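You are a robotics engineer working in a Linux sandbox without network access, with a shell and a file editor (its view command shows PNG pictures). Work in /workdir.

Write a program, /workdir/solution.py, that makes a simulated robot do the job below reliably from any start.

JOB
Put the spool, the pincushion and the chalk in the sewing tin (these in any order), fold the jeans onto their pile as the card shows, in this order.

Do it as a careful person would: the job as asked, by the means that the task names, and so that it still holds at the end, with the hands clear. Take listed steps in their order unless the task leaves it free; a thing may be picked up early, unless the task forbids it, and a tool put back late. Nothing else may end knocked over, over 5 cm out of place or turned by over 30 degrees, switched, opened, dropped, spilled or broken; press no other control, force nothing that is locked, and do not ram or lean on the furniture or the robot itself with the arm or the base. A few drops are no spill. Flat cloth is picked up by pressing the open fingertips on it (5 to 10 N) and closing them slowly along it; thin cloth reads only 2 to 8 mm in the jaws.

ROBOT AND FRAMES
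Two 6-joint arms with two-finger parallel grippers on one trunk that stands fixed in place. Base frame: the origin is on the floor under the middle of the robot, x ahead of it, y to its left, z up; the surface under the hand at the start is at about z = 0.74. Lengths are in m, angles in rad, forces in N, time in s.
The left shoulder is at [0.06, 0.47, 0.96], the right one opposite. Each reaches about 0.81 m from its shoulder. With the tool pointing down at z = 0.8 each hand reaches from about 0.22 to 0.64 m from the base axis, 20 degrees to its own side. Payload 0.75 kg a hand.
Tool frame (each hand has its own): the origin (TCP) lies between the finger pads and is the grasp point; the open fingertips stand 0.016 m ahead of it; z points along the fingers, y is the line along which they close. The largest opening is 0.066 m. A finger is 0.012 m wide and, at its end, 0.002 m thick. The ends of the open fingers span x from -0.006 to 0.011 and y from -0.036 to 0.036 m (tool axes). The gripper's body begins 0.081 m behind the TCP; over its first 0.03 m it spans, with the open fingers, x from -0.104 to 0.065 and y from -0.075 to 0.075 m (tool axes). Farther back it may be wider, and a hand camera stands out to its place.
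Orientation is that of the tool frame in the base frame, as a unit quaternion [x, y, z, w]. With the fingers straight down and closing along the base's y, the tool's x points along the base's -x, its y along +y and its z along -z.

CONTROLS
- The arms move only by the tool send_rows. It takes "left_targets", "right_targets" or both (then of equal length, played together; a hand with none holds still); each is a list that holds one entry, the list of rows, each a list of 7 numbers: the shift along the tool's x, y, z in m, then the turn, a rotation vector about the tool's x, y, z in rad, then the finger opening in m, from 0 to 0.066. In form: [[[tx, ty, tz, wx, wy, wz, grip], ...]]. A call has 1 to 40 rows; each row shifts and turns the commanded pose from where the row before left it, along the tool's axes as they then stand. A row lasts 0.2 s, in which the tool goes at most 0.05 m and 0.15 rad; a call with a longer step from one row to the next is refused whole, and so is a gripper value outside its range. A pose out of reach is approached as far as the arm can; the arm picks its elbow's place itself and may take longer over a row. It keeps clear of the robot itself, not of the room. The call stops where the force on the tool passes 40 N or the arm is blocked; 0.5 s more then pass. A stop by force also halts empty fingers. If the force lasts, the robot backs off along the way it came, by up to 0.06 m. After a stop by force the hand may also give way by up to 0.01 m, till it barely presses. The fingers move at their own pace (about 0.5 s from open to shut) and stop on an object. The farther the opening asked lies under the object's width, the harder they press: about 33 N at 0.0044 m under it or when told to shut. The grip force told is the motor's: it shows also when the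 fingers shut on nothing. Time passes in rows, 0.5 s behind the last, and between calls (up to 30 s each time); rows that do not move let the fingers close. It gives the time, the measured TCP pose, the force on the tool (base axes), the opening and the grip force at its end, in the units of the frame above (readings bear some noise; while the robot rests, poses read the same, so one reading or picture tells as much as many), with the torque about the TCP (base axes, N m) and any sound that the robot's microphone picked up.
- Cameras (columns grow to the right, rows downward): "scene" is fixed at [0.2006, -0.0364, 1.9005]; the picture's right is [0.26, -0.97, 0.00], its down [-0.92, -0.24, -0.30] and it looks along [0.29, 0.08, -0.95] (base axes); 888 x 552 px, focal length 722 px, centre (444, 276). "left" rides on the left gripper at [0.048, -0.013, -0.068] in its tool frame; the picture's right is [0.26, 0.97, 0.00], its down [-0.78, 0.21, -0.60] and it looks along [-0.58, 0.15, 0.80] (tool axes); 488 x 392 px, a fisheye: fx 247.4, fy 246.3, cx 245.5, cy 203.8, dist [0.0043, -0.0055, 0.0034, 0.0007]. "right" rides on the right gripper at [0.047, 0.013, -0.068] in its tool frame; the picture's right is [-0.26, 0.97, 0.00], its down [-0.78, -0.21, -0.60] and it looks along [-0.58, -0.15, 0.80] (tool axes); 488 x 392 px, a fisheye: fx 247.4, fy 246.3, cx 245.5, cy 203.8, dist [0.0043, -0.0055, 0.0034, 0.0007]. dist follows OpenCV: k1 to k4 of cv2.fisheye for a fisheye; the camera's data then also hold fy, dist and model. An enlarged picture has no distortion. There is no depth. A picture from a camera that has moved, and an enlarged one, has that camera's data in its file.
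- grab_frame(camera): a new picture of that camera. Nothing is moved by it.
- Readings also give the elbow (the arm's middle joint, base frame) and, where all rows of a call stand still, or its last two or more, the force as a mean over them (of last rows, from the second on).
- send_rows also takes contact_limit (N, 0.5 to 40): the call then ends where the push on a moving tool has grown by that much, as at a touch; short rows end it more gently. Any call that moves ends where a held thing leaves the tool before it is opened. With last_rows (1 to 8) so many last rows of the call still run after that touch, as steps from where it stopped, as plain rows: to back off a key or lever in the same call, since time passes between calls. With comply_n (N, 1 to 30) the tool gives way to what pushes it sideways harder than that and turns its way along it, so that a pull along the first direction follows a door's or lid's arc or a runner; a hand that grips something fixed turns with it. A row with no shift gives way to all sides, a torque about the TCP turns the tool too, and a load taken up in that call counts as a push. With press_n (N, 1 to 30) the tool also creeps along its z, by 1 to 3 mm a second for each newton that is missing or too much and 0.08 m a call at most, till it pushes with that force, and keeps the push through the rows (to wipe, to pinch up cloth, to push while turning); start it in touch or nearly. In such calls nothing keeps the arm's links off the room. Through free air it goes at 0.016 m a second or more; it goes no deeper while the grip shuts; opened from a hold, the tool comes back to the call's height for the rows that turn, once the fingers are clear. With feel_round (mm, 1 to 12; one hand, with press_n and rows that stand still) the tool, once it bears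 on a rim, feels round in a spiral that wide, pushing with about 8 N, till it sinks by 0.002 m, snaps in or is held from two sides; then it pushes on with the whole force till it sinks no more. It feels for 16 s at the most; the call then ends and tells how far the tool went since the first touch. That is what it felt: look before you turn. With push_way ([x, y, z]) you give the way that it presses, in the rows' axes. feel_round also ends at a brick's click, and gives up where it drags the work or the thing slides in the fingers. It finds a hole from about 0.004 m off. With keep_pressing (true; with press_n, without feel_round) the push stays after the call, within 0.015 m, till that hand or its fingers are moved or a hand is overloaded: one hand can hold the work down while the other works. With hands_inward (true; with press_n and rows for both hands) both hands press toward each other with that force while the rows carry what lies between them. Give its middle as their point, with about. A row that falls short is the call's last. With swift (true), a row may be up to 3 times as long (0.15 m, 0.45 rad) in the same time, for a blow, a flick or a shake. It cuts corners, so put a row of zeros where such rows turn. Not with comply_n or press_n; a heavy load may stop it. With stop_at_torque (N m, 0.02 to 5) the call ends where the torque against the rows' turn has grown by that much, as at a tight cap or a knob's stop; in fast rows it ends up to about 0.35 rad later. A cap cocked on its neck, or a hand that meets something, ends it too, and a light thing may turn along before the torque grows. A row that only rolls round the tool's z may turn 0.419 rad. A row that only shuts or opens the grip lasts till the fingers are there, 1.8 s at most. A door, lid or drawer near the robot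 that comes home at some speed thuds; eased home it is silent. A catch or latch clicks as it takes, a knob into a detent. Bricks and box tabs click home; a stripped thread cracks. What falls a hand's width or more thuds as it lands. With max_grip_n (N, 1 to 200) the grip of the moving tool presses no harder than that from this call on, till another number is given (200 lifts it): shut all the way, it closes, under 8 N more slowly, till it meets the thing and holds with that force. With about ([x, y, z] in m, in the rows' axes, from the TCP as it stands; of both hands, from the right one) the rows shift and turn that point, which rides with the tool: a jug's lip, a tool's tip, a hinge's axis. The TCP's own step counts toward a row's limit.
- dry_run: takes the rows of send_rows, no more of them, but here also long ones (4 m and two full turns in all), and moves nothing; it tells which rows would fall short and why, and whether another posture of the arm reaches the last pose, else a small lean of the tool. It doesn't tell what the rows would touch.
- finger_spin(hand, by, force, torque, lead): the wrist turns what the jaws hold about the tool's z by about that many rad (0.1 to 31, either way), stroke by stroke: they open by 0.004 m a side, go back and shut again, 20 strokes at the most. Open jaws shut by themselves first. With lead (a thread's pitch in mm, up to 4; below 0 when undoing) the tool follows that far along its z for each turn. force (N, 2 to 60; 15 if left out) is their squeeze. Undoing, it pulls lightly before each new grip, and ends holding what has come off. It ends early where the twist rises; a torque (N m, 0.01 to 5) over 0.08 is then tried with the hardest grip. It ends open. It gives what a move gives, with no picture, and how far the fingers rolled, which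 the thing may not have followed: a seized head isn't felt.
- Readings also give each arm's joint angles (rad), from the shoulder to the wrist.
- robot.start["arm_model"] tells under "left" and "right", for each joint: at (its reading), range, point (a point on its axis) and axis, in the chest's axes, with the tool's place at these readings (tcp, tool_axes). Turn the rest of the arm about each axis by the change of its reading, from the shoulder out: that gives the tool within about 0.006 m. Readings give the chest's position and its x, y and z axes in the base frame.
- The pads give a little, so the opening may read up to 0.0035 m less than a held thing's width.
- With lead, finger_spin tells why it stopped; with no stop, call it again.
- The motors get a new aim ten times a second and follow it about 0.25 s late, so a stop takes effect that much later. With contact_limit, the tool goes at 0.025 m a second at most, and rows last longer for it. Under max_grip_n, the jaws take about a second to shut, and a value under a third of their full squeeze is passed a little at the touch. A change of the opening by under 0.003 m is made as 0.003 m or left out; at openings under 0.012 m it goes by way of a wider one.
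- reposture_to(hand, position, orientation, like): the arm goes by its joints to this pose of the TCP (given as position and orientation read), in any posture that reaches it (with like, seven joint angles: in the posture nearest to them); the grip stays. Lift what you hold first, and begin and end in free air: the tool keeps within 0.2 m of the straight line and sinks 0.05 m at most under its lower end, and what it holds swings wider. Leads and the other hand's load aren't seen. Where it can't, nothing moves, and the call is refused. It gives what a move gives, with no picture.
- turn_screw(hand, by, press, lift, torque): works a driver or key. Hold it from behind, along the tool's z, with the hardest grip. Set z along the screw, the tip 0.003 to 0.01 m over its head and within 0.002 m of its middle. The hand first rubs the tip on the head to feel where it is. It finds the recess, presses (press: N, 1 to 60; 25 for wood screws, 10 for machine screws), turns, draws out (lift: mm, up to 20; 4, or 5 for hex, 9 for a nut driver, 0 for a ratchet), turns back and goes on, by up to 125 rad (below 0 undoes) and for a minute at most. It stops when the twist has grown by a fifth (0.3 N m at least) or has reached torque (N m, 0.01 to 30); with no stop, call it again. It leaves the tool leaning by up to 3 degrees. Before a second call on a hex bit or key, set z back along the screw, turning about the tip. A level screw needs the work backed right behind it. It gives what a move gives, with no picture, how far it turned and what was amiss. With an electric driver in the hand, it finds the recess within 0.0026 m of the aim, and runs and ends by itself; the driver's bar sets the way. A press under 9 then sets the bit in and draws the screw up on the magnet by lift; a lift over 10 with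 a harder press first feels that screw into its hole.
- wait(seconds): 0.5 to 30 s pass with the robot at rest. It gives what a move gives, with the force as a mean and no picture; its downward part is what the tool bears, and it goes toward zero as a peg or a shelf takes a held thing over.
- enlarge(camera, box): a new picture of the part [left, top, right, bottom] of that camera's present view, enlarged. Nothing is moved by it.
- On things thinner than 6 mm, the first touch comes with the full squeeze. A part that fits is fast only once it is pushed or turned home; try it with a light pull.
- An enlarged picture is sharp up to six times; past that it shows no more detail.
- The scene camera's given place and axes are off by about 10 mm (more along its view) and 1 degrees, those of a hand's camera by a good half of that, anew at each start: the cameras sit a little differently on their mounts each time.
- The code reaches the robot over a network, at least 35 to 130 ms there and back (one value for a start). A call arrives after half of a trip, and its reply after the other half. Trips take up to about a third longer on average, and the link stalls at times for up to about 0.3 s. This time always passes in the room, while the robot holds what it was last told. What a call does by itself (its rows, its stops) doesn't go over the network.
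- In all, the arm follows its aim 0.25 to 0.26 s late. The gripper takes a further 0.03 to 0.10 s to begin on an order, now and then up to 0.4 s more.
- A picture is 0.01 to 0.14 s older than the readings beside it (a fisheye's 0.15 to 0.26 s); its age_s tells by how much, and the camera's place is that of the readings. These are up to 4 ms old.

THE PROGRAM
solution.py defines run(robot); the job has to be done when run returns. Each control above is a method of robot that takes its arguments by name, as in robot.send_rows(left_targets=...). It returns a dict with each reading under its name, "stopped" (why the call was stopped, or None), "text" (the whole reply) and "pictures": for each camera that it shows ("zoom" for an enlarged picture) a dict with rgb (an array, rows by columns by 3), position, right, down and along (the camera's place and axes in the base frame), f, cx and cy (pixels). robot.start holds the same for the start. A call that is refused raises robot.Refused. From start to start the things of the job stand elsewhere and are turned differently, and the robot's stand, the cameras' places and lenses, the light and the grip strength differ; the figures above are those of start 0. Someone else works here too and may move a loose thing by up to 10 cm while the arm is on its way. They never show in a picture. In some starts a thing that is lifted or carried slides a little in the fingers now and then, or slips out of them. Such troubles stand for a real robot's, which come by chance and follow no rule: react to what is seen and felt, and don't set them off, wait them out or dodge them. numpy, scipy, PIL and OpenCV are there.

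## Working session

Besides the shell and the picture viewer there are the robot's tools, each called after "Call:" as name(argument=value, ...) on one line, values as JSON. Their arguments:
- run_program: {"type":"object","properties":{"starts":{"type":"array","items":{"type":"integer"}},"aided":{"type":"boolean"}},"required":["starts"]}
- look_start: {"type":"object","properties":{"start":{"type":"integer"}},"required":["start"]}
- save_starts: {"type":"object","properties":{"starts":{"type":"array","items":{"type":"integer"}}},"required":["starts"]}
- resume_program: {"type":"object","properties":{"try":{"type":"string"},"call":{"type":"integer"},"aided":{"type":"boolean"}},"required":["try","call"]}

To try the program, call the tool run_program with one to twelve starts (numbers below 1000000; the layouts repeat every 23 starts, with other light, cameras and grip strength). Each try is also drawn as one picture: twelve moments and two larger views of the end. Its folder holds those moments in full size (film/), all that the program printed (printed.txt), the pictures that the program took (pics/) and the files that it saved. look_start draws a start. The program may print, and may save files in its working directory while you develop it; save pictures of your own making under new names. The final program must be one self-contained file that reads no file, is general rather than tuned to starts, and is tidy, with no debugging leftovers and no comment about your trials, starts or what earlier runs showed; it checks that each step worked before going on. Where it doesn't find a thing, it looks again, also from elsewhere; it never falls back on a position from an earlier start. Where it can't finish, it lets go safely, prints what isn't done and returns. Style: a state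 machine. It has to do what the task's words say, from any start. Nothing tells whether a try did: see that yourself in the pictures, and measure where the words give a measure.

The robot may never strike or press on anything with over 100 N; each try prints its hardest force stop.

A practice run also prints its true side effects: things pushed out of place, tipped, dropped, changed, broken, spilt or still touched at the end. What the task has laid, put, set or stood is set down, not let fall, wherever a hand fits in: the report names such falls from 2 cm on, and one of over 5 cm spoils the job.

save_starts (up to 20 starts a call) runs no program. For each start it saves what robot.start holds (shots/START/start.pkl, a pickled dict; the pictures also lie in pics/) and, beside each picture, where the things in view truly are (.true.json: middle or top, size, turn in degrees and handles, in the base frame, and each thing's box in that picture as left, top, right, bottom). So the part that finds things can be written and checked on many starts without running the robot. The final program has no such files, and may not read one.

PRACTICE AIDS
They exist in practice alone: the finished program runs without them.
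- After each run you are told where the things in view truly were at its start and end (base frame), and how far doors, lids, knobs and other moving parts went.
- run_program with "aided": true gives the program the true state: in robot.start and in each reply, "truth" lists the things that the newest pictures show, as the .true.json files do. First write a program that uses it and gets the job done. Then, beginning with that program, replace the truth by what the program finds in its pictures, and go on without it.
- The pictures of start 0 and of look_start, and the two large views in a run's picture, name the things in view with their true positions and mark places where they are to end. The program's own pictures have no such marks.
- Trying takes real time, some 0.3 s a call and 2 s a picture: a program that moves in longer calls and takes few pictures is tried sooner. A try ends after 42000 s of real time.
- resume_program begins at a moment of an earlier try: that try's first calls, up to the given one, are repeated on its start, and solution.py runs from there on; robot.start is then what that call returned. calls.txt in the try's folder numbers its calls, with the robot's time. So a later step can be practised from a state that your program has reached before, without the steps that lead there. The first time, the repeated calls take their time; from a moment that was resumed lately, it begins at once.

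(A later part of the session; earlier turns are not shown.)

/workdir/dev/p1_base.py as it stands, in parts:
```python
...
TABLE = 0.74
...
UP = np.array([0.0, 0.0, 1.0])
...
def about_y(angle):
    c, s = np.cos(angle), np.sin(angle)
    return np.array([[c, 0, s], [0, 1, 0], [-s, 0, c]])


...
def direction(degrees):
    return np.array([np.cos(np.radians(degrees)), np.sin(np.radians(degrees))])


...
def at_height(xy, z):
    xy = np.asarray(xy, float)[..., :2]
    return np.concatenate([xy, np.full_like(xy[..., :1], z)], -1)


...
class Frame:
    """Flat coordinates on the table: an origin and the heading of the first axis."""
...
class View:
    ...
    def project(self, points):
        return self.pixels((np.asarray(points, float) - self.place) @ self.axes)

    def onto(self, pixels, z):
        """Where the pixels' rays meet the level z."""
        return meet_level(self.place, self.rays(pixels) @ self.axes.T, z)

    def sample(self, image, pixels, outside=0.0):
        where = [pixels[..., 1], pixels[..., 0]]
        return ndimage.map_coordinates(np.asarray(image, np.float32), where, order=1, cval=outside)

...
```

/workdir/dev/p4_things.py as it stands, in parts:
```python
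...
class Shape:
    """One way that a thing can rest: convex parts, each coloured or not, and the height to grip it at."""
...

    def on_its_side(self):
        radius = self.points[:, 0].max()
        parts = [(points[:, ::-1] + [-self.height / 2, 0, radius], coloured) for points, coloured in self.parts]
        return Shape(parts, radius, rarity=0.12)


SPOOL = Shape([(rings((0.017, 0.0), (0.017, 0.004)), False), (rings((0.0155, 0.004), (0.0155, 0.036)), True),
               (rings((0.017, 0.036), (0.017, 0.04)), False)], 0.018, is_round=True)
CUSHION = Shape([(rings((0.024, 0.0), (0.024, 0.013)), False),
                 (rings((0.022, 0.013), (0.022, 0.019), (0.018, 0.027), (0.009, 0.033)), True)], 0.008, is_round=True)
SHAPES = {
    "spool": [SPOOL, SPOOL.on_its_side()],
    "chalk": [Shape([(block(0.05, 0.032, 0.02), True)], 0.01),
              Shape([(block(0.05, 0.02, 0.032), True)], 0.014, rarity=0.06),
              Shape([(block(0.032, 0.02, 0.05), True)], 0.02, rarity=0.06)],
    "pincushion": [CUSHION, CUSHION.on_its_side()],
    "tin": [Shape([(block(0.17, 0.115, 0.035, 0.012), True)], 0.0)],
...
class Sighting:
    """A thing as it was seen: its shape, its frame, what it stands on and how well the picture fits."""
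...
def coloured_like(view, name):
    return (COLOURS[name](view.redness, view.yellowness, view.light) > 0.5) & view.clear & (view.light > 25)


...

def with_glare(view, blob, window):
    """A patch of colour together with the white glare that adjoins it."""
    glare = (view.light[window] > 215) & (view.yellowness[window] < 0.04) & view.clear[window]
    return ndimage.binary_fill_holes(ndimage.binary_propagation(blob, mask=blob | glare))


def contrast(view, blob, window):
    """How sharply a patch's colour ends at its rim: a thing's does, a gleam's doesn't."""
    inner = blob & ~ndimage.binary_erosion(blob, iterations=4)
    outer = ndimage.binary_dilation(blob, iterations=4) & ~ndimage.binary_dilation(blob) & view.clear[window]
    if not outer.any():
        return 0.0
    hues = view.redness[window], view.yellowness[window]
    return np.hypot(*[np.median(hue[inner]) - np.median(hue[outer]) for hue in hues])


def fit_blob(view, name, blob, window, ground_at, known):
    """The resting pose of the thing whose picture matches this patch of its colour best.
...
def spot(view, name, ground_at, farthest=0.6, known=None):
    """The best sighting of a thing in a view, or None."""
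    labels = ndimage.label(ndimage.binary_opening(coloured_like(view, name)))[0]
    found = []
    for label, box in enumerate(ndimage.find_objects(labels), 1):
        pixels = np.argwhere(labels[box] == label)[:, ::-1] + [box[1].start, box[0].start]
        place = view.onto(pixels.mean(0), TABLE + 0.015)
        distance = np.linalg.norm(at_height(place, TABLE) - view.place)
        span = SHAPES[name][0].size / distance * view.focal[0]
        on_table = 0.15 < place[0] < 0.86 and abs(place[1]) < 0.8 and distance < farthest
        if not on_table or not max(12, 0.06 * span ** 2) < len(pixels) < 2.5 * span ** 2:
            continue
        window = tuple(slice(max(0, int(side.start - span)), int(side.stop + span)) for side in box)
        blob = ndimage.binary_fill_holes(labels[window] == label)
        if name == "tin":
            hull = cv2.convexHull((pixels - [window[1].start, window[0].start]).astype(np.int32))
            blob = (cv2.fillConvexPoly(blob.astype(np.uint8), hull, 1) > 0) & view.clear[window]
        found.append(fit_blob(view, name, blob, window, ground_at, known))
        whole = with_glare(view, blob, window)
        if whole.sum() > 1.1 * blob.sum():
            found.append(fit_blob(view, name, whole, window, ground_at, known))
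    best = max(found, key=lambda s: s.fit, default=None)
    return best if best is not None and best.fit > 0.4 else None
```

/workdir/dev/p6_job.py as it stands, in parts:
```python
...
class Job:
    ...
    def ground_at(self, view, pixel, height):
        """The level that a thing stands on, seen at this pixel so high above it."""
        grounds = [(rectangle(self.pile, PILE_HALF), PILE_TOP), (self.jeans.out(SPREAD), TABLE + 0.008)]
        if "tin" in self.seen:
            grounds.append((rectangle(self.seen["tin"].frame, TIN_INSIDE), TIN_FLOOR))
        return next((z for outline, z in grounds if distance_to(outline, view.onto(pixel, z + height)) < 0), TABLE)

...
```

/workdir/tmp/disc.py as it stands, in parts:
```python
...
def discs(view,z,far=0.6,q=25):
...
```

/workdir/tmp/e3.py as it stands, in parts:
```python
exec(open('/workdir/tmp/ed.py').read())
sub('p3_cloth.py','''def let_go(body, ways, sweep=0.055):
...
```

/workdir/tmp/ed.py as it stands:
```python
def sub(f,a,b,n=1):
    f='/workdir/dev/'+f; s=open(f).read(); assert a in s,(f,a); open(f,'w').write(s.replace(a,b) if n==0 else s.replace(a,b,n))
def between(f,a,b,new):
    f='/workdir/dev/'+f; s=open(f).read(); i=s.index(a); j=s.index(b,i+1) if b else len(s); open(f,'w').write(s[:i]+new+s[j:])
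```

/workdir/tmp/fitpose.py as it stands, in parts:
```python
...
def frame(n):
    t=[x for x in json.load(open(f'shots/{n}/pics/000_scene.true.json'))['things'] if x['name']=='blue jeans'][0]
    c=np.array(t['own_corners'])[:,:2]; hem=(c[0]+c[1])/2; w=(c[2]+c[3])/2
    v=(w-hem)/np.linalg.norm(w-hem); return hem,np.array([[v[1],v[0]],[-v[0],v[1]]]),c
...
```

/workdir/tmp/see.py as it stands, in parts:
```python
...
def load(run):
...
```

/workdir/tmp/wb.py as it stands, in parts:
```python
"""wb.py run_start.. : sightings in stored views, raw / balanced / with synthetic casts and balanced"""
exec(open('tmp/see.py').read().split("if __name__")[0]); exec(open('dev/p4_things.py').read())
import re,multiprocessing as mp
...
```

```bash
cd /workdir && cat dev/p2_motion.py && cat dev/dbg.py && cat tmp/see.py && cat tmp/ed.py
```

```text
# ---------------------------------------------------------------- moving and looking

CLEAR_OF_FINGERS = ([44, 20, 444, 340], [94, 20, 394, 260])     # parts of a hand's picture, less and less dark


class Body:
    """The robot, moved by the true poses of its fingertips: (tip, axes, opening) for each row."""

    def __init__(self, robot):
        self.robot, self.reply = robot, robot.start
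        self.arms = {side: Arm(side, robot.start) for side in SIDES}
        self.scene_pose = None
        self.gains = {camera: np.ones(3) for camera in (*SIDES, "scene")}

    def pose(self, side):
        arm = self.arms[side]
        place, axes = arm.tool(arm.joints(self.reply))
        return place + axes @ TIP, axes

    def width(self, side):
        return self.reply[side + "_gripper_width"]

    def line(self, side, tip=None, axes=None, grip=None, step=0.04, rows=1, start=None):
        """A straight path of at least so many rows, leaned wherever the reach needs it."""
        arm = self.arms[side]
        tip_from, axes_from = self.pose(side) if start is None else start[:2]
        tip = tip_from if tip is None else np.asarray(tip, float)
        if grip is None:
            grip = arm.grip if start is None else start[2]
        twist = turn_between(axes_from, axes_from if axes is None else arm.within_reach(tip, axes))
        rows = int(np.ceil(max(rows, np.linalg.norm(tip - tip_from) / step, np.linalg.norm(twist) / 0.135)))
        path = []
        for share in np.arange(1, rows + 1) / rows:
            point = tip_from + share * (tip - tip_from)
            path.append((point, arm.within_reach(point, axes_from @ turn(share * twist)), grip))
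        return path

    def _aims(self, side, path, pressing):
        """What the motors are told along a path. A pressing arm keeps the lag that it has."""
        arm = self.arms[side]
        arm.feel_lag(self.reply)
        before = arm.joints(self.reply)
        aims = [(*arm.aim(before), arm.grip)]
        for tip, axes, grip in path:
            joints = arm.readings_for(tip, axes)
            if not pressing:
                arm.lag = np.clip(arm.lag - 5 * wrap(joints - before, 2 * np.pi), -arm.FRICTION, arm.FRICTION)
            aims.append((*arm.aim(joints), grip))
            before = joints
        return aims

    def follow(self, paths, **options):
        """Play the hands' paths together; give the reason if the robot stopped short."""
        count = max(map(len, paths.values()))
        poses, rows = {}, {side: [] for side in paths}
        for side, path in paths.items():
            poses[side] = self._aims(side, path, "press_n" in options)
            poses[side] += poses[side][-1:] * (count - len(path))
        for k in range(count):
            steps = {side: (p[k + 1][0] - p[k][0], turn_between(p[k][1], p[k + 1][1])) for side, p in poses.items()}
            parts = int(np.max(np.linalg.norm(list(steps.values()), axis=-1) / LONGEST_ROW)) + 1
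            for side, (shift, twist) in steps.items():
                for part in range(parts):
                    axes = poses[side][k][1] @ turn(twist * part / parts)
                    grip = np.clip(poses[side][k + 1][2], 0.0, OPEN)
                    rows[side].append([float(x) for x in (*axes.T @ shift / parts, *twist / parts, grip)])
        for first in range(0, max(map(len, rows.values())), 40):
            batch = {side + "_targets": [r[first:first + 40]] for side, r in rows.items()}
            self.reply = self.robot.send_rows(**batch, **options)
            for side, r in rows.items():
                self.arms[side].grip = r[first:first + 40][-1][-1]
            if self.reply["stopped"]:
                return self.reply["stopped"]
        return None

    def route(self, side, stops, step=0.04):
        """Straight lines through the stops, each (tip, axes, opening) with None for what stays."""
        path = []
        for stop in stops:
            path += self.line(side, *stop, step=step, start=path[-1] if path else None)
        return path

    def move(self, goals, step=0.04, **options):
        """Straight moves to {side: (tip, axes, opening)}; None keeps a part as it is."""
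        return self.follow({side: self.line(side, *goal, step=step) for side, goal in goals.items()}, **options)

    def settle(self, side, tip, axes=None, tolerance=0.0025):
        """Make up for what the soft joints have left of the way to this place."""
        for _ in range(2):
            if np.linalg.norm(self.pose(side)[0] - tip) > tolerance:
                self.follow({side: self.line(side, tip, axes, rows=2)})

    def grip(self, side, opening, **options):
        """Open or shut the fingers where they are."""
        self.reply = self.robot.send_rows(**{side + "_targets": [[[0.0] * 6 + [float(opening)]] * 2]}, **options)
        self.arms[side].grip = opening

    def balance_colours(self, camera, views):
        """Take a camera's colour cast out of these views of the jeans, and out of all its later ones."""
        gains = colour_gains(views)
        self.gains[camera] *= gains
        for view in views:
            view.set_colours(balanced(view.rgb, gains))

    def photograph(self, camera):
        """A picture. Where a hand's is washed out, enlargements mend it: they are exposed by themselves."""
        neutral = lambda picture: {**picture, "rgb": balanced(picture["rgb"], self.gains[camera])}
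        picture = neutral(self.robot.grab_frame(camera=camera)["pictures"][camera])
        for box in CLEAR_OF_FINGERS if camera in self.arms else ():
            if is_white(picture["rgb"][:CLEAR_OF_FINGERS[-1][-1]]).mean() > 0.06:
                picture = overlaid(picture, neutral(self.robot.enlarge(camera=camera, box=box)["pictures"]["zoom"]))
        return picture

    def look(self, camera):
        view = View(self.photograph(camera))
        if camera in self.arms:
            arm = self.arms[camera]
            view.joints = arm.joints(self.reply)
            view.place, view.axes = arm.camera(view.joints)
            if arm.fingers is not None and self.width(camera) > OPEN - 0.003:
                view.clear = ~arm.fingers
            else:
                view.clear = ~thick_parts(view.light < 15, 3)
                place, axes = arm.tool(view.joints)
                for side in (-1, 1):
                    view.hide(place + (FINGER + (0, self.width(camera) / 2, 0)) * (1, side, 1) @ axes.T)
        elif self.scene_pose is not None:
            view.place, view.axes = self.scene_pose
        return view

    def above(self, side, point, height=0.24, yaw=None):
        """The hand's pose for its camera to see the point from above, between the fingers."""
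        arm = self.arms[side]
        yaw = arm.outward(point) if yaw is None else yaw
        camera = at_height(np.asarray(point)[:2] - 0.2 * height * direction(yaw), TABLE + height)
        leans = [(lean, yaw) for lean in range(-10, 12, 2)] + [(lean, arm.outward(point)) for lean in range(0, 60, 2)]
        for lean, toward in leans:
            axes = pointing_down(yaw, lean, toward)
            tip = camera + axes @ (TIP - arm.mount[0])
            if arm.reaches(tip, axes):
                break
        return tip, axes

    def look_from(self, goals):
        """Go to the poses, let the arms come to rest and take a picture with each hand."""
        paths = {side: self.line(side, tip, axes, OPEN, step=0.044) for side, (tip, axes) in goals.items()}
        self.follow({side: path + path[-1:] for side, path in paths.items()})
        return {side: self.look(side) for side in goals}


# Poses for calibrating, for the left hand (mirrored for the right): tip, yaw, lean, lean's heading.
SURVEY = (
    ((0.36, 0.42, 0.99), -5, 0, 0),
    ((0.33, 0.30, 0.98), -45, 15, 150),
    ((0.50, 0.38, 0.91), -100, 5, 0),
    ((0.52, 0.22, 0.90), -135, 22, -20),
    ((0.42, 0.16, 0.88), -70, 25, 20),
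    ((0.33, 0.16, 0.97), 0, 20, -110),
    ((0.31, 0.17, 0.86), 15, 8, -60),
    ((0.42, 0.15, 0.90), 75, 12, -60),
    ((0.36, 0.24, 0.97), 20, 10, 200),
)


def survey_pose(side, tip, yaw, lean, toward):
    sign = OUTWARD[side]
    return np.array(tip) * [1, sign, 1], pointing_down(sign * yaw, lean, sign * toward)


import pickle, time, traceback
np.set_printoptions(precision=4, suppress=True, linewidth=170)
LOG = open('log.txt', 'w'); PICS = []
def say(*a): print(*a, file=LOG, flush=True)
class Tap:
    def __init__(s, robot): s.robot = robot; s.start = robot.start; s.Refused = robot.Refused; s.truth = robot.start.get('truth', []); s.t0 = time.time(); s.known = {t['name']: t for t in s.truth if 'centre' in t}; s.pile = None
    def __getattr__(s, name):
        def call(**kw):
            r = getattr(s.robot, name)(**kw)
            if 'truth' in r:
                s.truth = r['truth']; s.known.update({t['name']: t for t in s.truth if 'centre' in t})
                for t in s.truth:
                    if t['name'] == 'folded jeans' and t['centre'][2] > 0.77: s.pile = t
            if name == 'send_rows':
                extra = [l[:220] for l in r['text'].split('\n') if l and not l.startswith(('stops so far', 'clock', 'left_', 'right_', 'chest', 'truth', 'left joints', 'right joints'))]
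                if r['stopped'] or extra: say('      !', str(r['stopped'])[:150], extra)
            return r
        return call
def show(b, tag, sides=SIDES, J=None):
    for h in sides:
        p, R = b.pose(h); q = p if J is None else np.r_[J.into(p), p[2]]
        say(f"{tag:9s} t={b.reply['clock']:.1f}/{time.time()-b.robot.t0:.0f} {h[0]} {q} z={np.round(R[:,2],2)} F={b.reply[h+'_ft_force']} w={b.width(h)} g={b.reply[h+'_grip_force']}")
def truth(b, tag, J=None):
    for t in b.robot.truth:
        if t['name'] == 'blue jeans':
            c = np.array(t['own_corners'] + [t['neck'], t['centre']])
            if J is not None: c[:, :2] = J.into(c)
            c[:, 2] -= TABLE
            say(f'{tag:9s} JEANS', np.round(c * 1000).astype(int).tolist(), 'top', t['top_z'], 'open', t['lies_open'])
def keep(tag, v):
    PICS.append((tag, dict(rgb=v.rgb, place=v.place, axes=v.axes, focal=v.focal, centre=v.centre, fisheye=v.fisheye, clear=np.packbits(v.clear), joints=v.joints)))
    return v
def zoom(b, tag, point, size=0.25):
    v = View(b.robot.start['pictures']['scene']) if not hasattr(b, 'sv') else b.sv
    if b.scene_pose is not None: v.place, v.axes = b.scene_pose
    c = v.project(np.array(point, float)); r = size / np.linalg.norm(v.place - point) * v.focal[0]
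    box = [int(np.clip(c[0] - r, 0, 850)), int(np.clip(c[1] - r * .62, 0, 520)), int(np.clip(c[0] + r, 30, 888)), int(np.clip(c[1] + r * .62, 30, 552))]
    z = View(b.robot.enlarge(camera='scene', box=box)['pictures']['zoom']); z.place, z.axes = v.place, v.axes
    return keep(tag, z)
def dump(**extra): pickle.dump((PICS, extra), open('pics.pkl', 'wb'))
def variant(robot): return KEYS.get(tuple(np.round(robot.start['pictures']['scene']['position'], 2)), 0)
def dev_calibrated(job, views, share):
    for h in SIDES:
        for i, v in enumerate(views[h]): keep(f'cal{i}{h[0]}', v)
    say('calibrated', share, job.jeans.origin, job.jeans.yaw); truth(job.body, 'start', job.jeans)
def seen_truth(b, s):
    t = b.robot.known.get('sewing tin' if s.name == 'tin' else s.name)
    e = '' if t is None else f"err {np.round((s.place - t['centre'][:2]) * 1000)} dyaw {wrap(s.frame.yaw - t['yaw'] + 90 * (s.name == 'tin'), 180):.0f} true z {t['centre'][2]} tilt {t['tilt']}"
    say(f'   saw {s.name} {np.round(s.place, 3)} yaw {s.frame.yaw:.0f} g {s.ground:.3f} fit {s.fit:.2f} shape {SHAPES[s.name].index(s.shape)}', e)
def pile_truth(job, size):
    t = job.body.robot.pile
    say('   pile', job.pile.origin, round(job.pile.yaw, 1), size, '' if t is None else ('true', np.round(job.pile.into(np.array(t['centre'])), 4), round(t['yaw'] + 90 - job.pile.yaw, 1)))
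def dev_end(job):
    f = lambda F: None if F is None else (F.origin, F.yaw)
    say('END', job.left_to_do, dict(job.tries)); dump(J=f(job.jeans), P=f(job.pile), cal={h: (a.errors, a.mount) for h, a in job.arms.items()})
def hip_variant(job, hip):
    depth, tilt = HIP[int(abs(job.body.robot.start['pictures']['scene']['position'][0]) * 1e4 + .5) % len(HIP)]
    for t in range(tilt, 0, -3):
        try: h = Pinch(job.arms['left'], hip, job.jeans.yaw + 195, depth, t, 0.008)
        except Failed: continue
        if abs(h.twist) <= 16: break
    say('HIPVAR', depth, t, h.twist); return h
HIP = None
PAT = False; FORCE_SKEW = 0
def dev_side(job, tag):
    b, P = job.body, job.pile
    b.move({'right': (at_height(P.out((0.0, 0.2)), 0.95), pointing_down(P.yaw - 90, 30, P.yaw - 90), OPEN)})
    keep(tag, b.look_from({'right': (at_height(P.out((0.0, 0.17)), 0.775), pointing_down(P.yaw - 90, 30, P.yaw - 90))})['right'])
    z = b.robot.enlarge(camera='right', box=[70, 170, 400, 392])['pictures']['zoom']; keep(tag + 'z', View(z))
    b.move({'right': (at_height(P.out((0.0, 0.2)), 0.95),)})
    b.move({'right': ([0.3, -0.7, 1.0], pointing_down(-40))}); zoom(b, tag + 's', at_height(P.origin, 0.8), 0.2); truth(b, tag, P)
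def dev_final(job):
    b, P = job.body, job.pile
    b.move({'right': ([0.3, -0.7, 1.0], pointing_down(-40))}); zoom(b, 'finals', at_height(P.origin, 0.8), 0.22); truth(b, 'final', P)
    if not PAT: return
    for spot_ in ((0.1, -0.015), (0.1, 0.03), (0.1, 0.07), (-0.1, 0.06), (-0.1, 0.0), (-0.1, -0.06), (0.0, 0.0)):
        p = P.out(spot_)
        b.move({'right': (at_height(p, PILE_TOP + 0.09), pointing_down(P.yaw), 0.03)})
        b.move({'right': (at_height(p, PILE_TOP + 0.055), pointing_down(P.yaw), 0.03)})
        b.follow({'right': b.line('right', rows=8)}, press_n=2); z1 = b.pose('right')[0][2]
        b.follow({'right': b.line('right', rows=10)}, press_n=12); z2 = b.pose('right')[0][2]
        say('   pat', spot_, round((z1 - PILE_TOP) * 1000), round((z2 - PILE_TOP) * 1000), b.reply['right_ft_force'])
        b.move({'right': (at_height(p, PILE_TOP + 0.12),)}); b.look('right'); truth(b, 'pat', P)
    dev_side(job, 'patted')
DROP = 0; DROPPED = set()
def dev_drop(job, path):
    b, side = job.body, job.grasp.side
    if (job.name, side) in DROPPED: return False
    DROPPED.add((job.name, side)); rng = np.random.default_rng(int(b.reply['clock'] * 1000) + DROP)
    k = int(rng.integers(3, 10)); k = min(k, len(path) - 1)
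    b.follow({side: path[:k] + [(p, R, min(OPEN, b.width(side) + 0.012)) for p, R, _ in path[k:k + 2]]}); b.look(side)
    say('   DROP', job.name, side, k, b.pose(side)[0], b.robot.known.get(job.name)); return True
"""see.py cols width run:tag[,tag..] ...   tag@z -> orthophoto in the jeans frame"""
import sys,pickle,glob
exec(open('/workdir/dev/p1_base.py').read())
from PIL import Image, ImageDraw
def load(run):
    P,extra=pickle.load(open(glob.glob(f'/workdir/runs/{run}*/pics.pkl' if '_' not in run else f'/workdir/runs/{run}/pics.pkl')[0],'rb')); out={}
    for tag,d in P:
        pic=dict(rgb=d['rgb'],position=d['place'],right=d['axes'][:,0],down=d['axes'][:,1],along=d['axes'][:,2],f=d['focal'][0],fy=d['focal'][1],cx=d['centre'][0]+.5,cy=d['centre'][1]+.5)
        if d['fisheye'] is not None: pic.update(model='fisheye',dist=d['fisheye'])
        v=View(pic); v.clear=np.unpackbits(d['clear'])[:v.light.size].reshape(v.light.shape).astype(bool); v.joints=d['joints']
        k=tag;i=1
        while k in out: i+=1;k=f'{tag}#{i}'
        out[k]=v
    return out,extra
def ortho(v,J,z,box=(-0.23,0.05,-0.04,0.69),res=0.001):
    U,V=np.meshgrid(np.arange(box[1],box[0],-res),np.arange(box[3],box[2],-res),indexing='ij')
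    u=v.project(at_height(J.out(np.stack([U,V],-1)),z)).astype(np.float32)
    return cv2.remap(v.rgb,u[...,0],u[...,1],cv2.INTER_CUBIC)
def tile(ims,cols,w,out='/workdir/tmp/t.png'):
    ims=[(n,Image.fromarray(i)) for n,i in ims]; ims=[(n,i.resize((w,int(i.height*w/i.width)),Image.LANCZOS)) for n,i in ims]
    rows=[ims[i:i+cols] for i in range(0,len(ims),cols)]; W=Image.new('RGB',(w*cols,sum(max(i.height for _,i in r) for r in rows))); y=0
    for r in rows:
        for j,(n,i) in enumerate(r): ImageDraw.Draw(i).text((3,3),n,fill=(255,0,0)); W.paste(i,(j*w,y))
        y+=max(i.height for _,i in r)
    W.save(out)
if __name__=='__main__':
    ims=[]
    for a in sys.argv[3:]:
        runs,tags=a.split(':'); num,starts=runs.split('/')
        for s in starts.split(','):
            vs,extra=load(f'{num}_start{s}')
            for t in tags.split(','):
                k=t.split('@')[0]
                if k not in vs: ims.append((f'{s} {t} none',np.zeros((10,40,3),np.uint8))); continue
                ims.append((f'{s} {t}',ortho(vs[k],Frame(*extra['J']),float(t.split('@')[1])) if '@' in t else vs[k].rgb))
    tile(ims,int(sys.argv[1]),int(sys.argv[2]))
def sub(f,a,b,n=1):
    f='/workdir/dev/'+f; s=open(f).read(); assert a in s,(f,a); open(f,'w').write(s.replace(a,b) if n==0 else s.replace(a,b,n))
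def between(f,a,b,new):
    f='/workdir/dev/'+f; s=open(f).read(); i=s.index(a); j=s.index(b,i+1) if b else len(s); open(f,'w').write(s[:i]+new+s[j:])
```

```bash
cd /workdir && for s in 131 132 133 137 130 129; do echo "--- $s"; grep -n "DROP\|FAILED\|^END" runs/030_start$s/log.txt | cut -c1-330; done; python3 - <<'E'
import pickle
for s in (131,130):
    P,_=pickle.load(open(f'/workdir/runs/030_start{s}/pics.pkl','rb')); print(s,[t for t,_ in P if not t.startswith('cal')])
D=pickle.load(open('/workdir/tmp/discs.pkl','rb')); print(len(D)); print([(r,p,c) for r,p,c,_,_ in D][:5])
E
```

```text
--- 131
27:   DROP spool left 6 [0.4811 0.4488 0.8336] {'name': 'spool', 'centre': [0.557, 0.432, 0.757], 'size': [0.034, 0.034, 0.04], 'yaw': -116.0, 'tilt': 90, 'foot_top_z': [0.733, 0.781]}
66:   DROP chalk left 4 [0.5589 0.495  0.818 ] {'name': 'chalk', 'centre': [0.626, 0.503, 0.75], 'size': [0.05, 0.032, 0.02], 'yaw': -150.0, 'tilt': 0, 'foot_top_z': [0.74, 0.76]}
104:   DROP pincushion right 6 [ 0.5286 -0.304   0.8265] {'name': 'pincushion', 'centre': [0.639, -0.332, 0.766], 'size': [0.048, 0.048, 0.034], 'yaw': 105.0, 'tilt': 83, 'foot_top_z': [0.738, 0.793]}
113:FAILED Traceback (most recent call last):
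131:END ['pincushion', 'jeans'] {'find the spread jeans': 1, 'get all three things into the tin': 3, 'take hold of the spool': 2, 'bring the spool over the tin': 2, 'find the spool': 1, 'put the spool in the tin': 1, 'take hold of the chalk': 2, 'bring the chalk over the tin': 2, 'find the chalk': 1, 'put the chalk in the tin': 
--- 132
26:   DROP spool left 5 [0.4786 0.4397 0.829 ] {'name': 'spool', 'centre': [0.53, 0.447, 0.76], 'size': [0.034, 0.034, 0.04], 'yaw': 84.0, 'tilt': 0, 'foot_top_z': [0.74, 0.78]}
65:   DROP chalk left 6 [0.4528 0.3987 0.8314] {'name': 'chalk', 'centre': [0.508, 0.384, 0.75], 'size': [0.05, 0.032, 0.02], 'yaw': -145.0, 'tilt': 0, 'foot_top_z': [0.74, 0.76]}
103:   DROP pincushion right 8 [ 0.5155 -0.3754  0.8165] {'name': 'pincushion', 'centre': [0.622, -0.412, 0.762], 'size': [0.048, 0.048, 0.034], 'yaw': -126.0, 'tilt': 119, 'foot_top_z': [0.727, 0.798]}
112:FAILED Traceback (most recent call last):
130:END ['pincushion', 'jeans'] {'find the spread jeans': 1, 'get all three things into the tin': 3, 'take hold of the spool': 2, 'bring the spool over the tin': 2, 'find the spool': 1, 'put the spool in the tin': 1, 'take hold of the chalk': 2, 'bring the chalk over the tin': 2, 'find the chalk': 1, 'put the chalk in the tin': 
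--- 133
26:   DROP spool left 7 [0.4477 0.3892 0.8332] {'name': 'spool', 'centre': [0.514, 0.407, 0.795], 'size': [0.034, 0.034, 0.04], 'yaw': 100.0, 'tilt': 1, 'foot_top_z': [0.775, 0.815]}
64:   DROP chalk left 3 [0.5576 0.3411 0.8246] {'name': 'chalk', 'centre': [0.606, 0.324, 0.75], 'size': [0.05, 0.032, 0.02], 'yaw': 178.0, 'tilt': 0, 'foot_top_z': [0.74, 0.76]}
102:   DROP pincushion right 3 [ 0.6775 -0.3437  0.8254] {'name': 'pincushion', 'centre': [0.722, -0.341, 0.757], 'size': [0.048, 0.048, 0.034], 'yaw': -164.0, 'tilt': 0, 'foot_top_z': [0.74, 0.774]}
133:   DROP pincushion left 9 [0.4069 0.1421 0.8355] {'name': 'pincushion', 'centre': [0.448, -0.004, 0.762], 'size': [0.048, 0.048, 0.034], 'yaw': -134.0, 'tilt': 120, 'foot_top_z': [0.725, 0.799]}
141:FAILED Traceback (most recent call last):
159:END ['pincushion', 'jeans'] {'find the spread jeans': 1, 'get all three things into the tin': 3, 'take hold of the spool': 2, 'bring the spool over the tin': 2, 'find the spool': 1, 'put the spool in the tin': 1, 'take hold of the chalk': 2, 'bring the chalk over the tin': 2, 'find the chalk': 1, 'put the chalk in the tin': 
--- 137
26:   DROP chalk left 9 [0.4833 0.4378 0.8244] {'name': 'chalk', 'centre': [0.507, 0.465, 0.75], 'size': [0.05, 0.032, 0.02], 'yaw': -120.0, 'tilt': 0, 'foot_top_z': [0.74, 0.76]}
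64:   DROP spool left 5 [0.5262 0.3974 0.8127] {'name': 'spool', 'centre': [0.562, 0.389, 0.757], 'size': [0.034, 0.034, 0.04], 'yaw': -84.0, 'tilt': 90, 'foot_top_z': [0.733, 0.78]}
102:   DROP pincushion right 4 [ 0.6677 -0.4648  0.8182] {'name': 'pincushion', 'centre': [0.729, -0.462, 0.757], 'size': [0.048, 0.048, 0.034], 'yaw': -135.0, 'tilt': 0, 'foot_top_z': [0.74, 0.774]}
133:   DROP pincushion left 4 [0.4392 0.0123 0.8273] {'name': 'pincushion', 'centre': [0.466, -0.072, 0.757], 'size': [0.048, 0.048, 0.034], 'yaw': -91.0, 'tilt': 0, 'foot_top_z': [0.74, 0.774]}
154:FAILED Traceback (most recent call last):
172:END ['pincushion', 'jeans'] {'find the spread jeans': 1, 'get all three things into the tin': 3, 'take hold of the chalk': 2, 'bring the chalk over the tin': 2, 'find the chalk': 1, 'put the chalk in the tin': 1, 'take hold of the spool': 2, 'bring the spool over the tin': 2, 'find the spool': 1, 'put the spool in the tin': 
--- 130
26:   DROP spool left 6 [0.4805 0.4713 0.8319] {'name': 'spool', 'centre': [0.629, 0.485, 0.757], 'size': [0.034, 0.034, 0.04], 'yaw': 86.0, 'tilt': 90, 'foot_top_z': [0.734, 0.78]}
64:   DROP chalk left 5 [0.5852 0.3524 0.8291] {'name': 'chalk', 'centre': [0.63, 0.354, 0.75], 'size': [0.05, 0.032, 0.02], 'yaw': 83.0, 'tilt': 0, 'foot_top_z': [0.74, 0.76]}
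102:   DROP pincushion right 9 [ 0.5183 -0.2825  0.8314] {'name': 'pincushion', 'centre': [0.591, -0.353, 0.761], 'size': [0.048, 0.048, 0.034], 'yaw': -141.0, 'tilt': 135, 'foot_top_z': [0.725, 0.796]}
133:FAILED Traceback (most recent call last):
148:END ['pincushion', 'jeans'] {'find the spread jeans': 1, 'get all three things into the tin': 3, 'take hold of the spool': 2, 'bring the spool over the tin': 2, 'find the spool': 1, 'put the spool in the tin': 1, 'take hold of the chalk': 2, 'bring the chalk over the tin': 2, 'find the chalk': 1, 'put the chalk in the tin': 
--- 129
26:   DROP chalk left 7 [0.4882 0.4336 0.8221] {'name': 'chalk', 'centre': [0.563, 0.391, 0.765], 'size': [0.05, 0.032, 0.02], 'yaw': 2.0, 'tilt': 90, 'foot_top_z': [0.74, 0.79]}
88:FAILED Traceback (most recent call last):
103:END ['spool', 'chalk', 'pincushion', 'jeans'] {'find the spread jeans': 1, 'get all three things into the tin': 1, 'take hold of the chalk': 16, 'bring the chalk over the tin': 1, 'find the chalk': 9}
131 ['check', 'check', 'hover', 'down', 'search', 'hover', 'down', 'tin', 'touched', 'check', 'check', 'hover', 'down', 'search', 'hover', 'down', 'tin', 'touched', 'check', 'check', 'hover', 'down', 'search', 'search', 'search', 'search']
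130 ['check', 'check', 'hover', 'down', 'search', 'hover', 'down', 'tin', 'touched', 'check', 'check', 'hover', 'down', 'search', 'hover', 'down', 'tin', 'touched', 'check', 'check', 'hover', 'down', 'search', 'hover', 'hover', 'search', 'hover', 'hover', 'search', 'hover', 'search', 'hover']
114
[('030_start131', (0.604, -0.341), 'scene'), ('030_start131', (0.604, -0.341), 'left'), ('030_start131', (0.604, -0.341), 'right'), ('030_start131', (0.604, -0.341), 'left'), ('030_start131', (0.604, -0.341), 'right')]
```

```bash
cd /workdir && sed -n 100,135p runs/030_start130/log.txt | cut -c1-200; python3 tmp/see.py 3 480 "030/130:hover#6,hover#7,hover#8,hover#9,hover#10,search#4"
```

```text
   saw pincushion [ 0.596 -0.418] yaw 0 g 0.740 fit 0.88 shape 0 err [-7. -8.] dyaw 29 true z 0.757 tilt 0
== pass_thing pincushion t=147
   DROP pincushion right 9 [ 0.5183 -0.2825  0.8314] {'name': 'pincushion', 'centre': [0.591, -0.353, 0.761], 'size': [0.048, 0.048, 0.034], 'yaw': -141.0, 'tilt': 135, 'foot_top_z': [0.725, 0.796]}
   no pincushion
   saw pincushion [ 0.59  -0.363] yaw 0 g 0.740 fit 0.49 shape 0 err [ -1. -10.] dyaw -39 true z 0.761 tilt 135
== choose_thing pincushion t=185
== approach_thing pincushion t=185
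hover     t=188.1/213 r [ 0.5631 -0.3666  0.8207] z=[ 0.31  0.06 -0.95] F=[-7.6, -2.7, 2.0] w=0.066 g=0.0
   saw pincushion [ 0.556 -0.361] yaw -0 g 0.740 fit 0.45 shape 1 err [-35.  -8.] dyaw -40 true z 0.761 tilt 135
== approach_thing pincushion t=188
hover     t=189.7/215 r [ 0.54   -0.361   0.8286] z=[ 0.31 -0.   -0.95] F=[8.9, 1.6, -4.1] w=0.066 g=0.0
   no pincushion
   no pincushion
   saw pincushion [ 0.589 -0.36 ] yaw 0 g 0.740 fit 0.47 shape 0 err [-2. -7.] dyaw -39 true z 0.761 tilt 135
== choose_thing pincushion t=219
== approach_thing pincushion t=219
hover     t=222.8/255 r [ 0.5583 -0.3666  0.8263] z=[ 0.3   0.06 -0.95] F=[-8.4, -0.9, 1.9] w=0.066 g=0.0
   saw pincushion [ 0.555 -0.362] yaw -1 g 0.740 fit 0.45 shape 1 err [-36.  -9.] dyaw -40 true z 0.761 tilt 135
== approach_thing pincushion t=223
hover     t=224.4/257 r [ 0.5387 -0.3609  0.8383] z=[ 0.31 -0.01 -0.95] F=[10.1, 3.5, -3.1] w=0.066 g=0.1
   no pincushion
   no pincushion
   saw pincushion [ 0.516 -0.371] yaw -0 g 0.792 fit 0.48 shape 1 err [-75. -18.] dyaw -39 true z 0.761 tilt 135
== choose_thing pincushion t=255
== approach_thing pincushion t=255
hover     t=257.3/293 r [ 0.5    -0.3714  0.8904] z=[ 0.31  0.   -0.95] F=[-6.6, -1.3, -1.3] w=0.066 g=0.1
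   no pincushion
   no pincushion
   saw pincushion [ 0.554 -0.357] yaw 359 g 0.740 fit 0.48 shape 1 err [-37.  -4.] dyaw -40 true z 0.761 tilt 135
== choose_thing pincushion t=288
== approach_thing pincushion t=288
hover     t=290.7/331 r [ 0.5411 -0.3566  0.8173] z=[ 0.31 -0.01 -0.95] F=[1.3, 0.2, 2.6] w=0.066 g=0.1
   no pincushion
FAILED Traceback (most recent call last):
  File "solution.py", line 1858, in run
    job.run()
```

View /workdir/tmp/t.png

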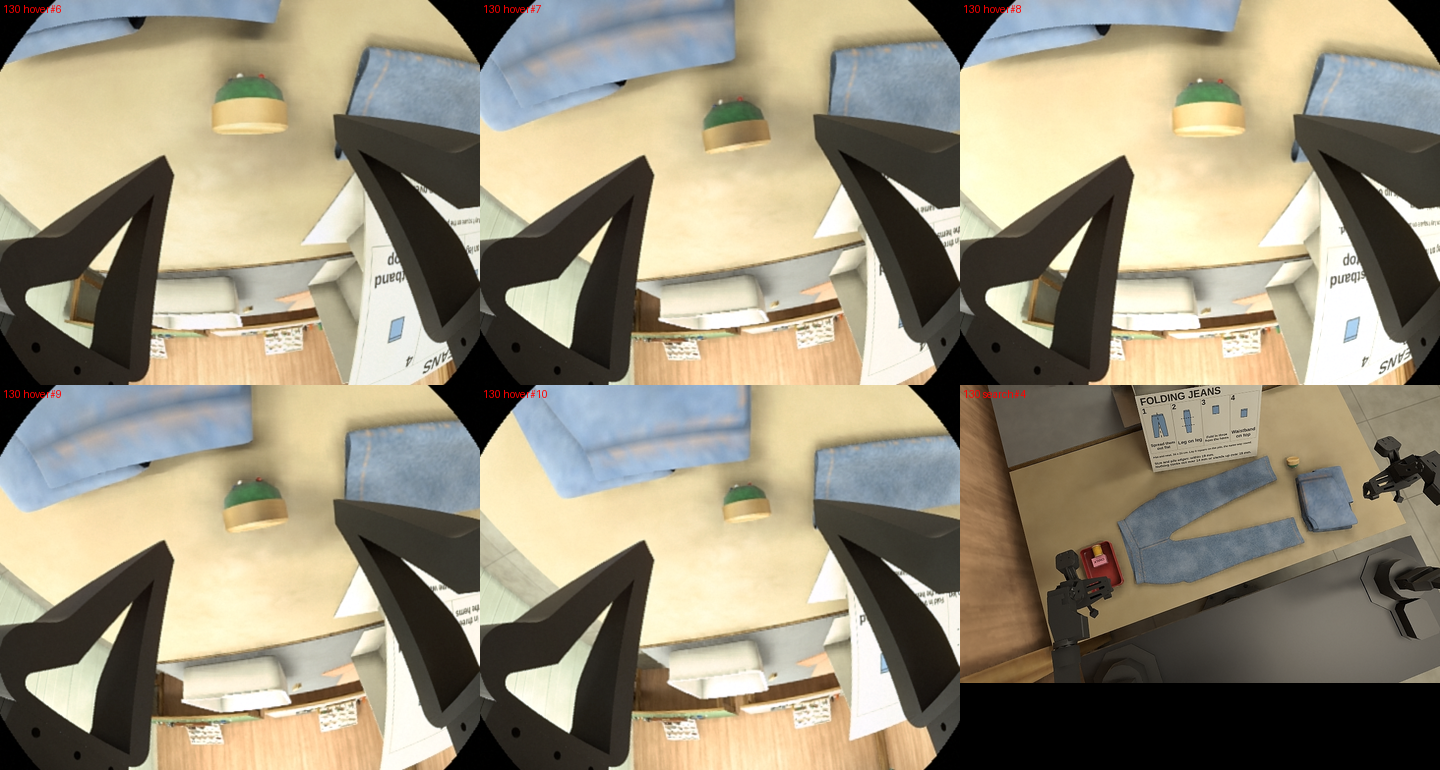

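```bash
cd /workdir && rm -rf tmp/dev_030 && cp -r dev tmp/dev_030 && cat > tmp/e_a.py <<'E'
exec(open('/workdir/tmp/ed.py').read())
f='p4_things.py'
between(f,'    def on_its_side(self):','\n\nSPOOL =','''    def tipped(self, angle, middle):
        """The same round thing tipped over by this angle, to be gripped at this point of its axis."""
        turned = lambda points: (points - middle * UP) @ about_y(np.radians(angle)).T
        rise = -turned(self.points)[:, 2].min()
        parts = [(turned(points) + rise * UP, coloured) for points, coloured in self.parts]
        return Shape(parts, rise, is_round=angle == 180, rarity=0.12)
''')
sub(f,'SHAPES = {\n    "spool": [SPOOL, SPOOL.on_its_side()],','OVERTURNED = CUSHION.tipped(180, 0.007)\nSHAPES = {\n    "spool": [SPOOL, SPOOL.tipped(90, 0.02)],')
sub(f,'[CUSHION, CUSHION.on_its_side()]','[CUSHION, CUSHION.tipped(90, 0.012), CUSHION.tipped(135, 0.007)]')
between(f,'def with_glare(','def contrast(','''def readings_of(view, name, blob, window):
    """A patch of colour alone, and together with what adjoins it: white glare, or the chalk's red shade."""
    masks = [(view.light > 215) & (view.yellowness < 0.04) & view.clear]
    if name == "chalk":
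        masks.append(coloured_like(view, "tin"))
    grown = [ndimage.binary_propagation(ndimage.binary_dilation(blob), mask=blob | mask[window]) for mask in masks]
    return [blob] + [whole for whole in map(ndimage.binary_fill_holes, grown) if whole.sum() > 1.1 * blob.sum()]


''')
between(f,'        found.append(fit_blob(view, name, blob, window','    best = max(found, key','''        found += [fit_blob(view, name, patch, window, ground_at, known)
                  for patch in readings_of(view, name, blob, window)]
''')
s=open('/workdir/dev/'+f).read().rstrip('\n')+'''


def spot_overturned(view, ground_at, farthest):
    """The pincushion lying on its dome, or None: its wooden underside is a disc lighter than its surroundings."""
    cell, level = 0.002, TABLE + OVERTURNED.height
    points = at_height(np.moveaxis(np.mgrid[0.2:0.86:cell, -0.8:0.8:cell], 0, -1), level)
    pixels = view.project(points)
    light = np.log(view.sample(view.light * view.clear, pixels) + 20)
    wooden = view.sample((view.yellowness > 0.05) & (np.abs(view.redness - 0.09) < 0.11) & view.clear, pixels) > 0.5
    near = np.linalg.norm(points - view.place, axis=-1) < farthest
    cells = np.argwhere(ndimage.binary_erosion(wooden, iterations=7) & near)
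    circle = np.array([direction(angle) for angle in range(0, 360, 15)]) / cell
    core, inner, outer = (ndimage.map_coordinates(light, np.moveaxis(cells[:, None] + radius * circle, -1, 0), order=1)
                          for radius in (0.012, 0.0205, 0.0275))
    step = np.where(outer > np.log(45), inner - outer, 0)
    scores = np.percentile(step, 25, axis=1) - 0.5 * np.median(np.abs(inner - core), axis=1)
    if scores.max(initial=0) < 0.07:
        return None
    pixel = pixels[tuple(cells[scores.argmax()])]
    ground = ground_at(view, pixel, OVERTURNED.height)
    place = view.onto(pixel, ground + OVERTURNED.height)
    return Sighting("pincushion", OVERTURNED, Frame(place, 0), ground, 0.4 + min(scores.max(), 0.25))
'''
open('/workdir/dev/'+f,'w').write(s)
sub('dbg.py','shape {SHAPES[s.name].index(s.shape)}','shape {(SHAPES[s.name] + [OVERTURNED]).index(s.shape)}')
E
python3 tmp/e_a.py && cat tmp/wb.py | head -40 && cat > tmp/t_a.py <<'E'
exec(open('tmp/see.py').read().split("if __name__")[0]); exec(open('dev/p4_things.py').read()); import time
for sh in SHAPES['pincushion']+[OVERTURNED]+SHAPES['spool']: print(round(sh.grip_height,4),round(sh.height,4),sh.points.min(0).round(3),sh.points.max(0).round(3))
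vs,extra=load('030_start130')
for t in ['hover#6','hover#7','hover#8','hover#9','hover#10','search#3','search#4','search#5']:
    if t not in vs: continue
    t0=time.time(); s=spot(vs[t],'pincushion',lambda *a:TABLE,2.0 if 'search' in t else 0.6)
    print(t,s and (s.place.round(3),round(s.frame.yaw),round(s.fit,2),SHAPES['pincushion'].index(s.shape)),round(time.time()-t0,2))
vs,extra=load('030_start129')
for t in vs:
    if t.startswith(('hover','search')):
        s=spot(vs[t],'chalk',lambda *a:TABLE,2.0 if 'search' in t else 0.6)
        print(t,s and (s.place.round(3),round(s.frame.yaw),round(s.fit,2),SHAPES['chalk'].index(s.shape)))
E
python3 tmp/t_a.py
```

```text
"""wb.py run_start.. : sightings in stored views, raw / balanced / with synthetic casts and balanced"""
exec(open('tmp/see.py').read().split("if __name__")[0]); exec(open('dev/p4_things.py').read())
import re,multiprocessing as mp
def one(run):
    V,e=load(run); log=open(f'runs/{run}/log.txt').read(); out=[]
    first={}
    for m in re.finditer(r'saw (\w+) \[\s*(\S+)\s+(\S+)\s*\].*?err \[\s*(\S+)\s+(\S+)\s*\]',log):
        first.setdefault(m[1],np.array([float(m[2])-float(m[4])/1000,float(m[3])-float(m[5])/1000]))
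    raw={k:v.rgb for k,v in V.items()}
    for mode,cast in (('raw',None),('bal',(1,1,1)),('warm',(1.13,1,0.87)),('cold',(0.87,1,1.13))):
        res={}
        for h in SIDES:
            keys=[f'cal{i}{h[0]}' for i in range(9)]+(['check','check#2'] if h=='left' else [])
            for k in keys: V[k].set_colours(raw[k] if cast is None else np.uint8(np.clip(raw[k]*np.array(cast),0,255)))
            if cast is not None:
                g=colour_gains([V[k] for k in keys[:9]])
                for k in keys: V[k].set_colours(balanced(V[k].rgb,g))
            for name in ('spool','chalk','pincushion'):
                if name not in first or (first[name][1]>0)!=(h=='left'): continue
                for k in ([f'cal0{h[0]}',f'cal2{h[0]}']+keys[9:]):
                    s=spot(V[k],name,lambda *_:TABLE)
                    r=res.setdefault(name,[0,0,0])
                    if s and np.linalg.norm(s.place-first[name])<0.03: r[0]+=1; r[2]+=s.fit
                    elif s: r[1]+=1
        out.append([res.get(n,[0,0,0]) for n in ('spool','chalk','pincushion')])
    return np.array(out)
if __name__=='__main__':
    runs=sys.argv[1:]
    with mp.Pool(min(8,mp.cpu_count())) as p: R=np.array(p.map(one,runs))
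    np.set_printoptions(precision=2,suppress=True,linewidth=170)
    for i,mode in enumerate(('raw','bal','warm','cold')):
        T=R[:,i].sum(0); print(mode,'found',T[:,0],'false',T[:,1],'fit',T[:,2]/T[:,0],'worse in',[(r[4:],(R[j,i,:,0]-R[j,0,:,0]).astype(int).tolist()) for j,r in enumerate(runs) if (R[j,i,:,0]<R[j,0,:,0]-(i>1)).any()])
0.008 0.033 [-0.024 -0.024  0.   ] [0.024 0.024 0.033]
0.024 0.048 [-0.012 -0.024  0.   ] [0.021 0.024 0.048]
0.0269 0.0488 [-0.022 -0.024  0.   ] [0.027 0.024 0.049]
0.026 0.033 [-0.024 -0.024  0.   ] [0.024 0.024 0.033]
0.018 0.04 [-0.017 -0.017  0.   ] [0.017 0.017 0.04 ]
0.017 0.034 [-0.02  -0.017  0.   ] [0.02  0.017 0.034]
hover#6 (array([ 0.589, -0.36 ]), 174, np.float64(0.66), 2) 0.19
hover#7 (array([ 0.589, -0.361]), 182, np.float64(0.65), 2) 0.18
hover#8 (array([ 0.589, -0.361]), 173, np.float64(0.67), 2) 0.18
hover#9 (array([ 0.59 , -0.361]), 182, np.float64(0.66), 2) 0.18
hover#10 (array([ 0.59 , -0.361]), 178, np.float64(0.68), 2) 0.16
search#3 None 0.1
search#4 None 0.1
search#5 None 0.1
hover (array([0.606, 0.409]), 163, np.float64(0.92), 0)
search (array([0.559, 0.397]), 89, np.float64(0.89), 2)
hover#2 (array([0.559, 0.396]), 89, np.float64(0.85), 2)
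hover#3 (array([0.561, 0.396]), 88, np.float64(0.54), 2)
hover#4 (array([0.559, 0.396]), 93, np.float64(0.87), 2)
hover#5 (array([0.559, 0.397]), 92, np.float64(0.78), 2)
search#2 (array([0.559, 0.397]), 87, np.float64(0.9), 2)
hover#6 (array([0.559, 0.395]), 91, np.float64(0.88), 2)
hover#7 (array([0.56 , 0.396]), 89, np.float64(0.61), 2)
hover#8 (array([0.56 , 0.387]), 90, np.float64(0.4), 1)
search#3 (array([0.559, 0.397]), 89, np.float64(0.89), 2)
hover#9 (array([0.559, 0.395]), 91, np.float64(0.85), 2)
hover#10 None
hover#11 (array([0.559, 0.396]), 92, np.float64(0.83), 2)
hover#12 None
search#4 (array([0.559, 0.396]), 89, np.float64(0.89), 2)
hover#13 (array([0.559, 0.395]), 90, np.float64(0.88), 2)
hover#14 None
hover#15 (array([0.559, 0.396]), 91, np.float64(0.88), 2)
hover#16 (array([0.56 , 0.396]), 92, np.float64(0.67), 2)
```

```bash
cd /workdir && python3 tmp/see.py 4 360 "030/129:hover#2,hover#3,hover#8,hover#10"
```

```text
(no output)
```

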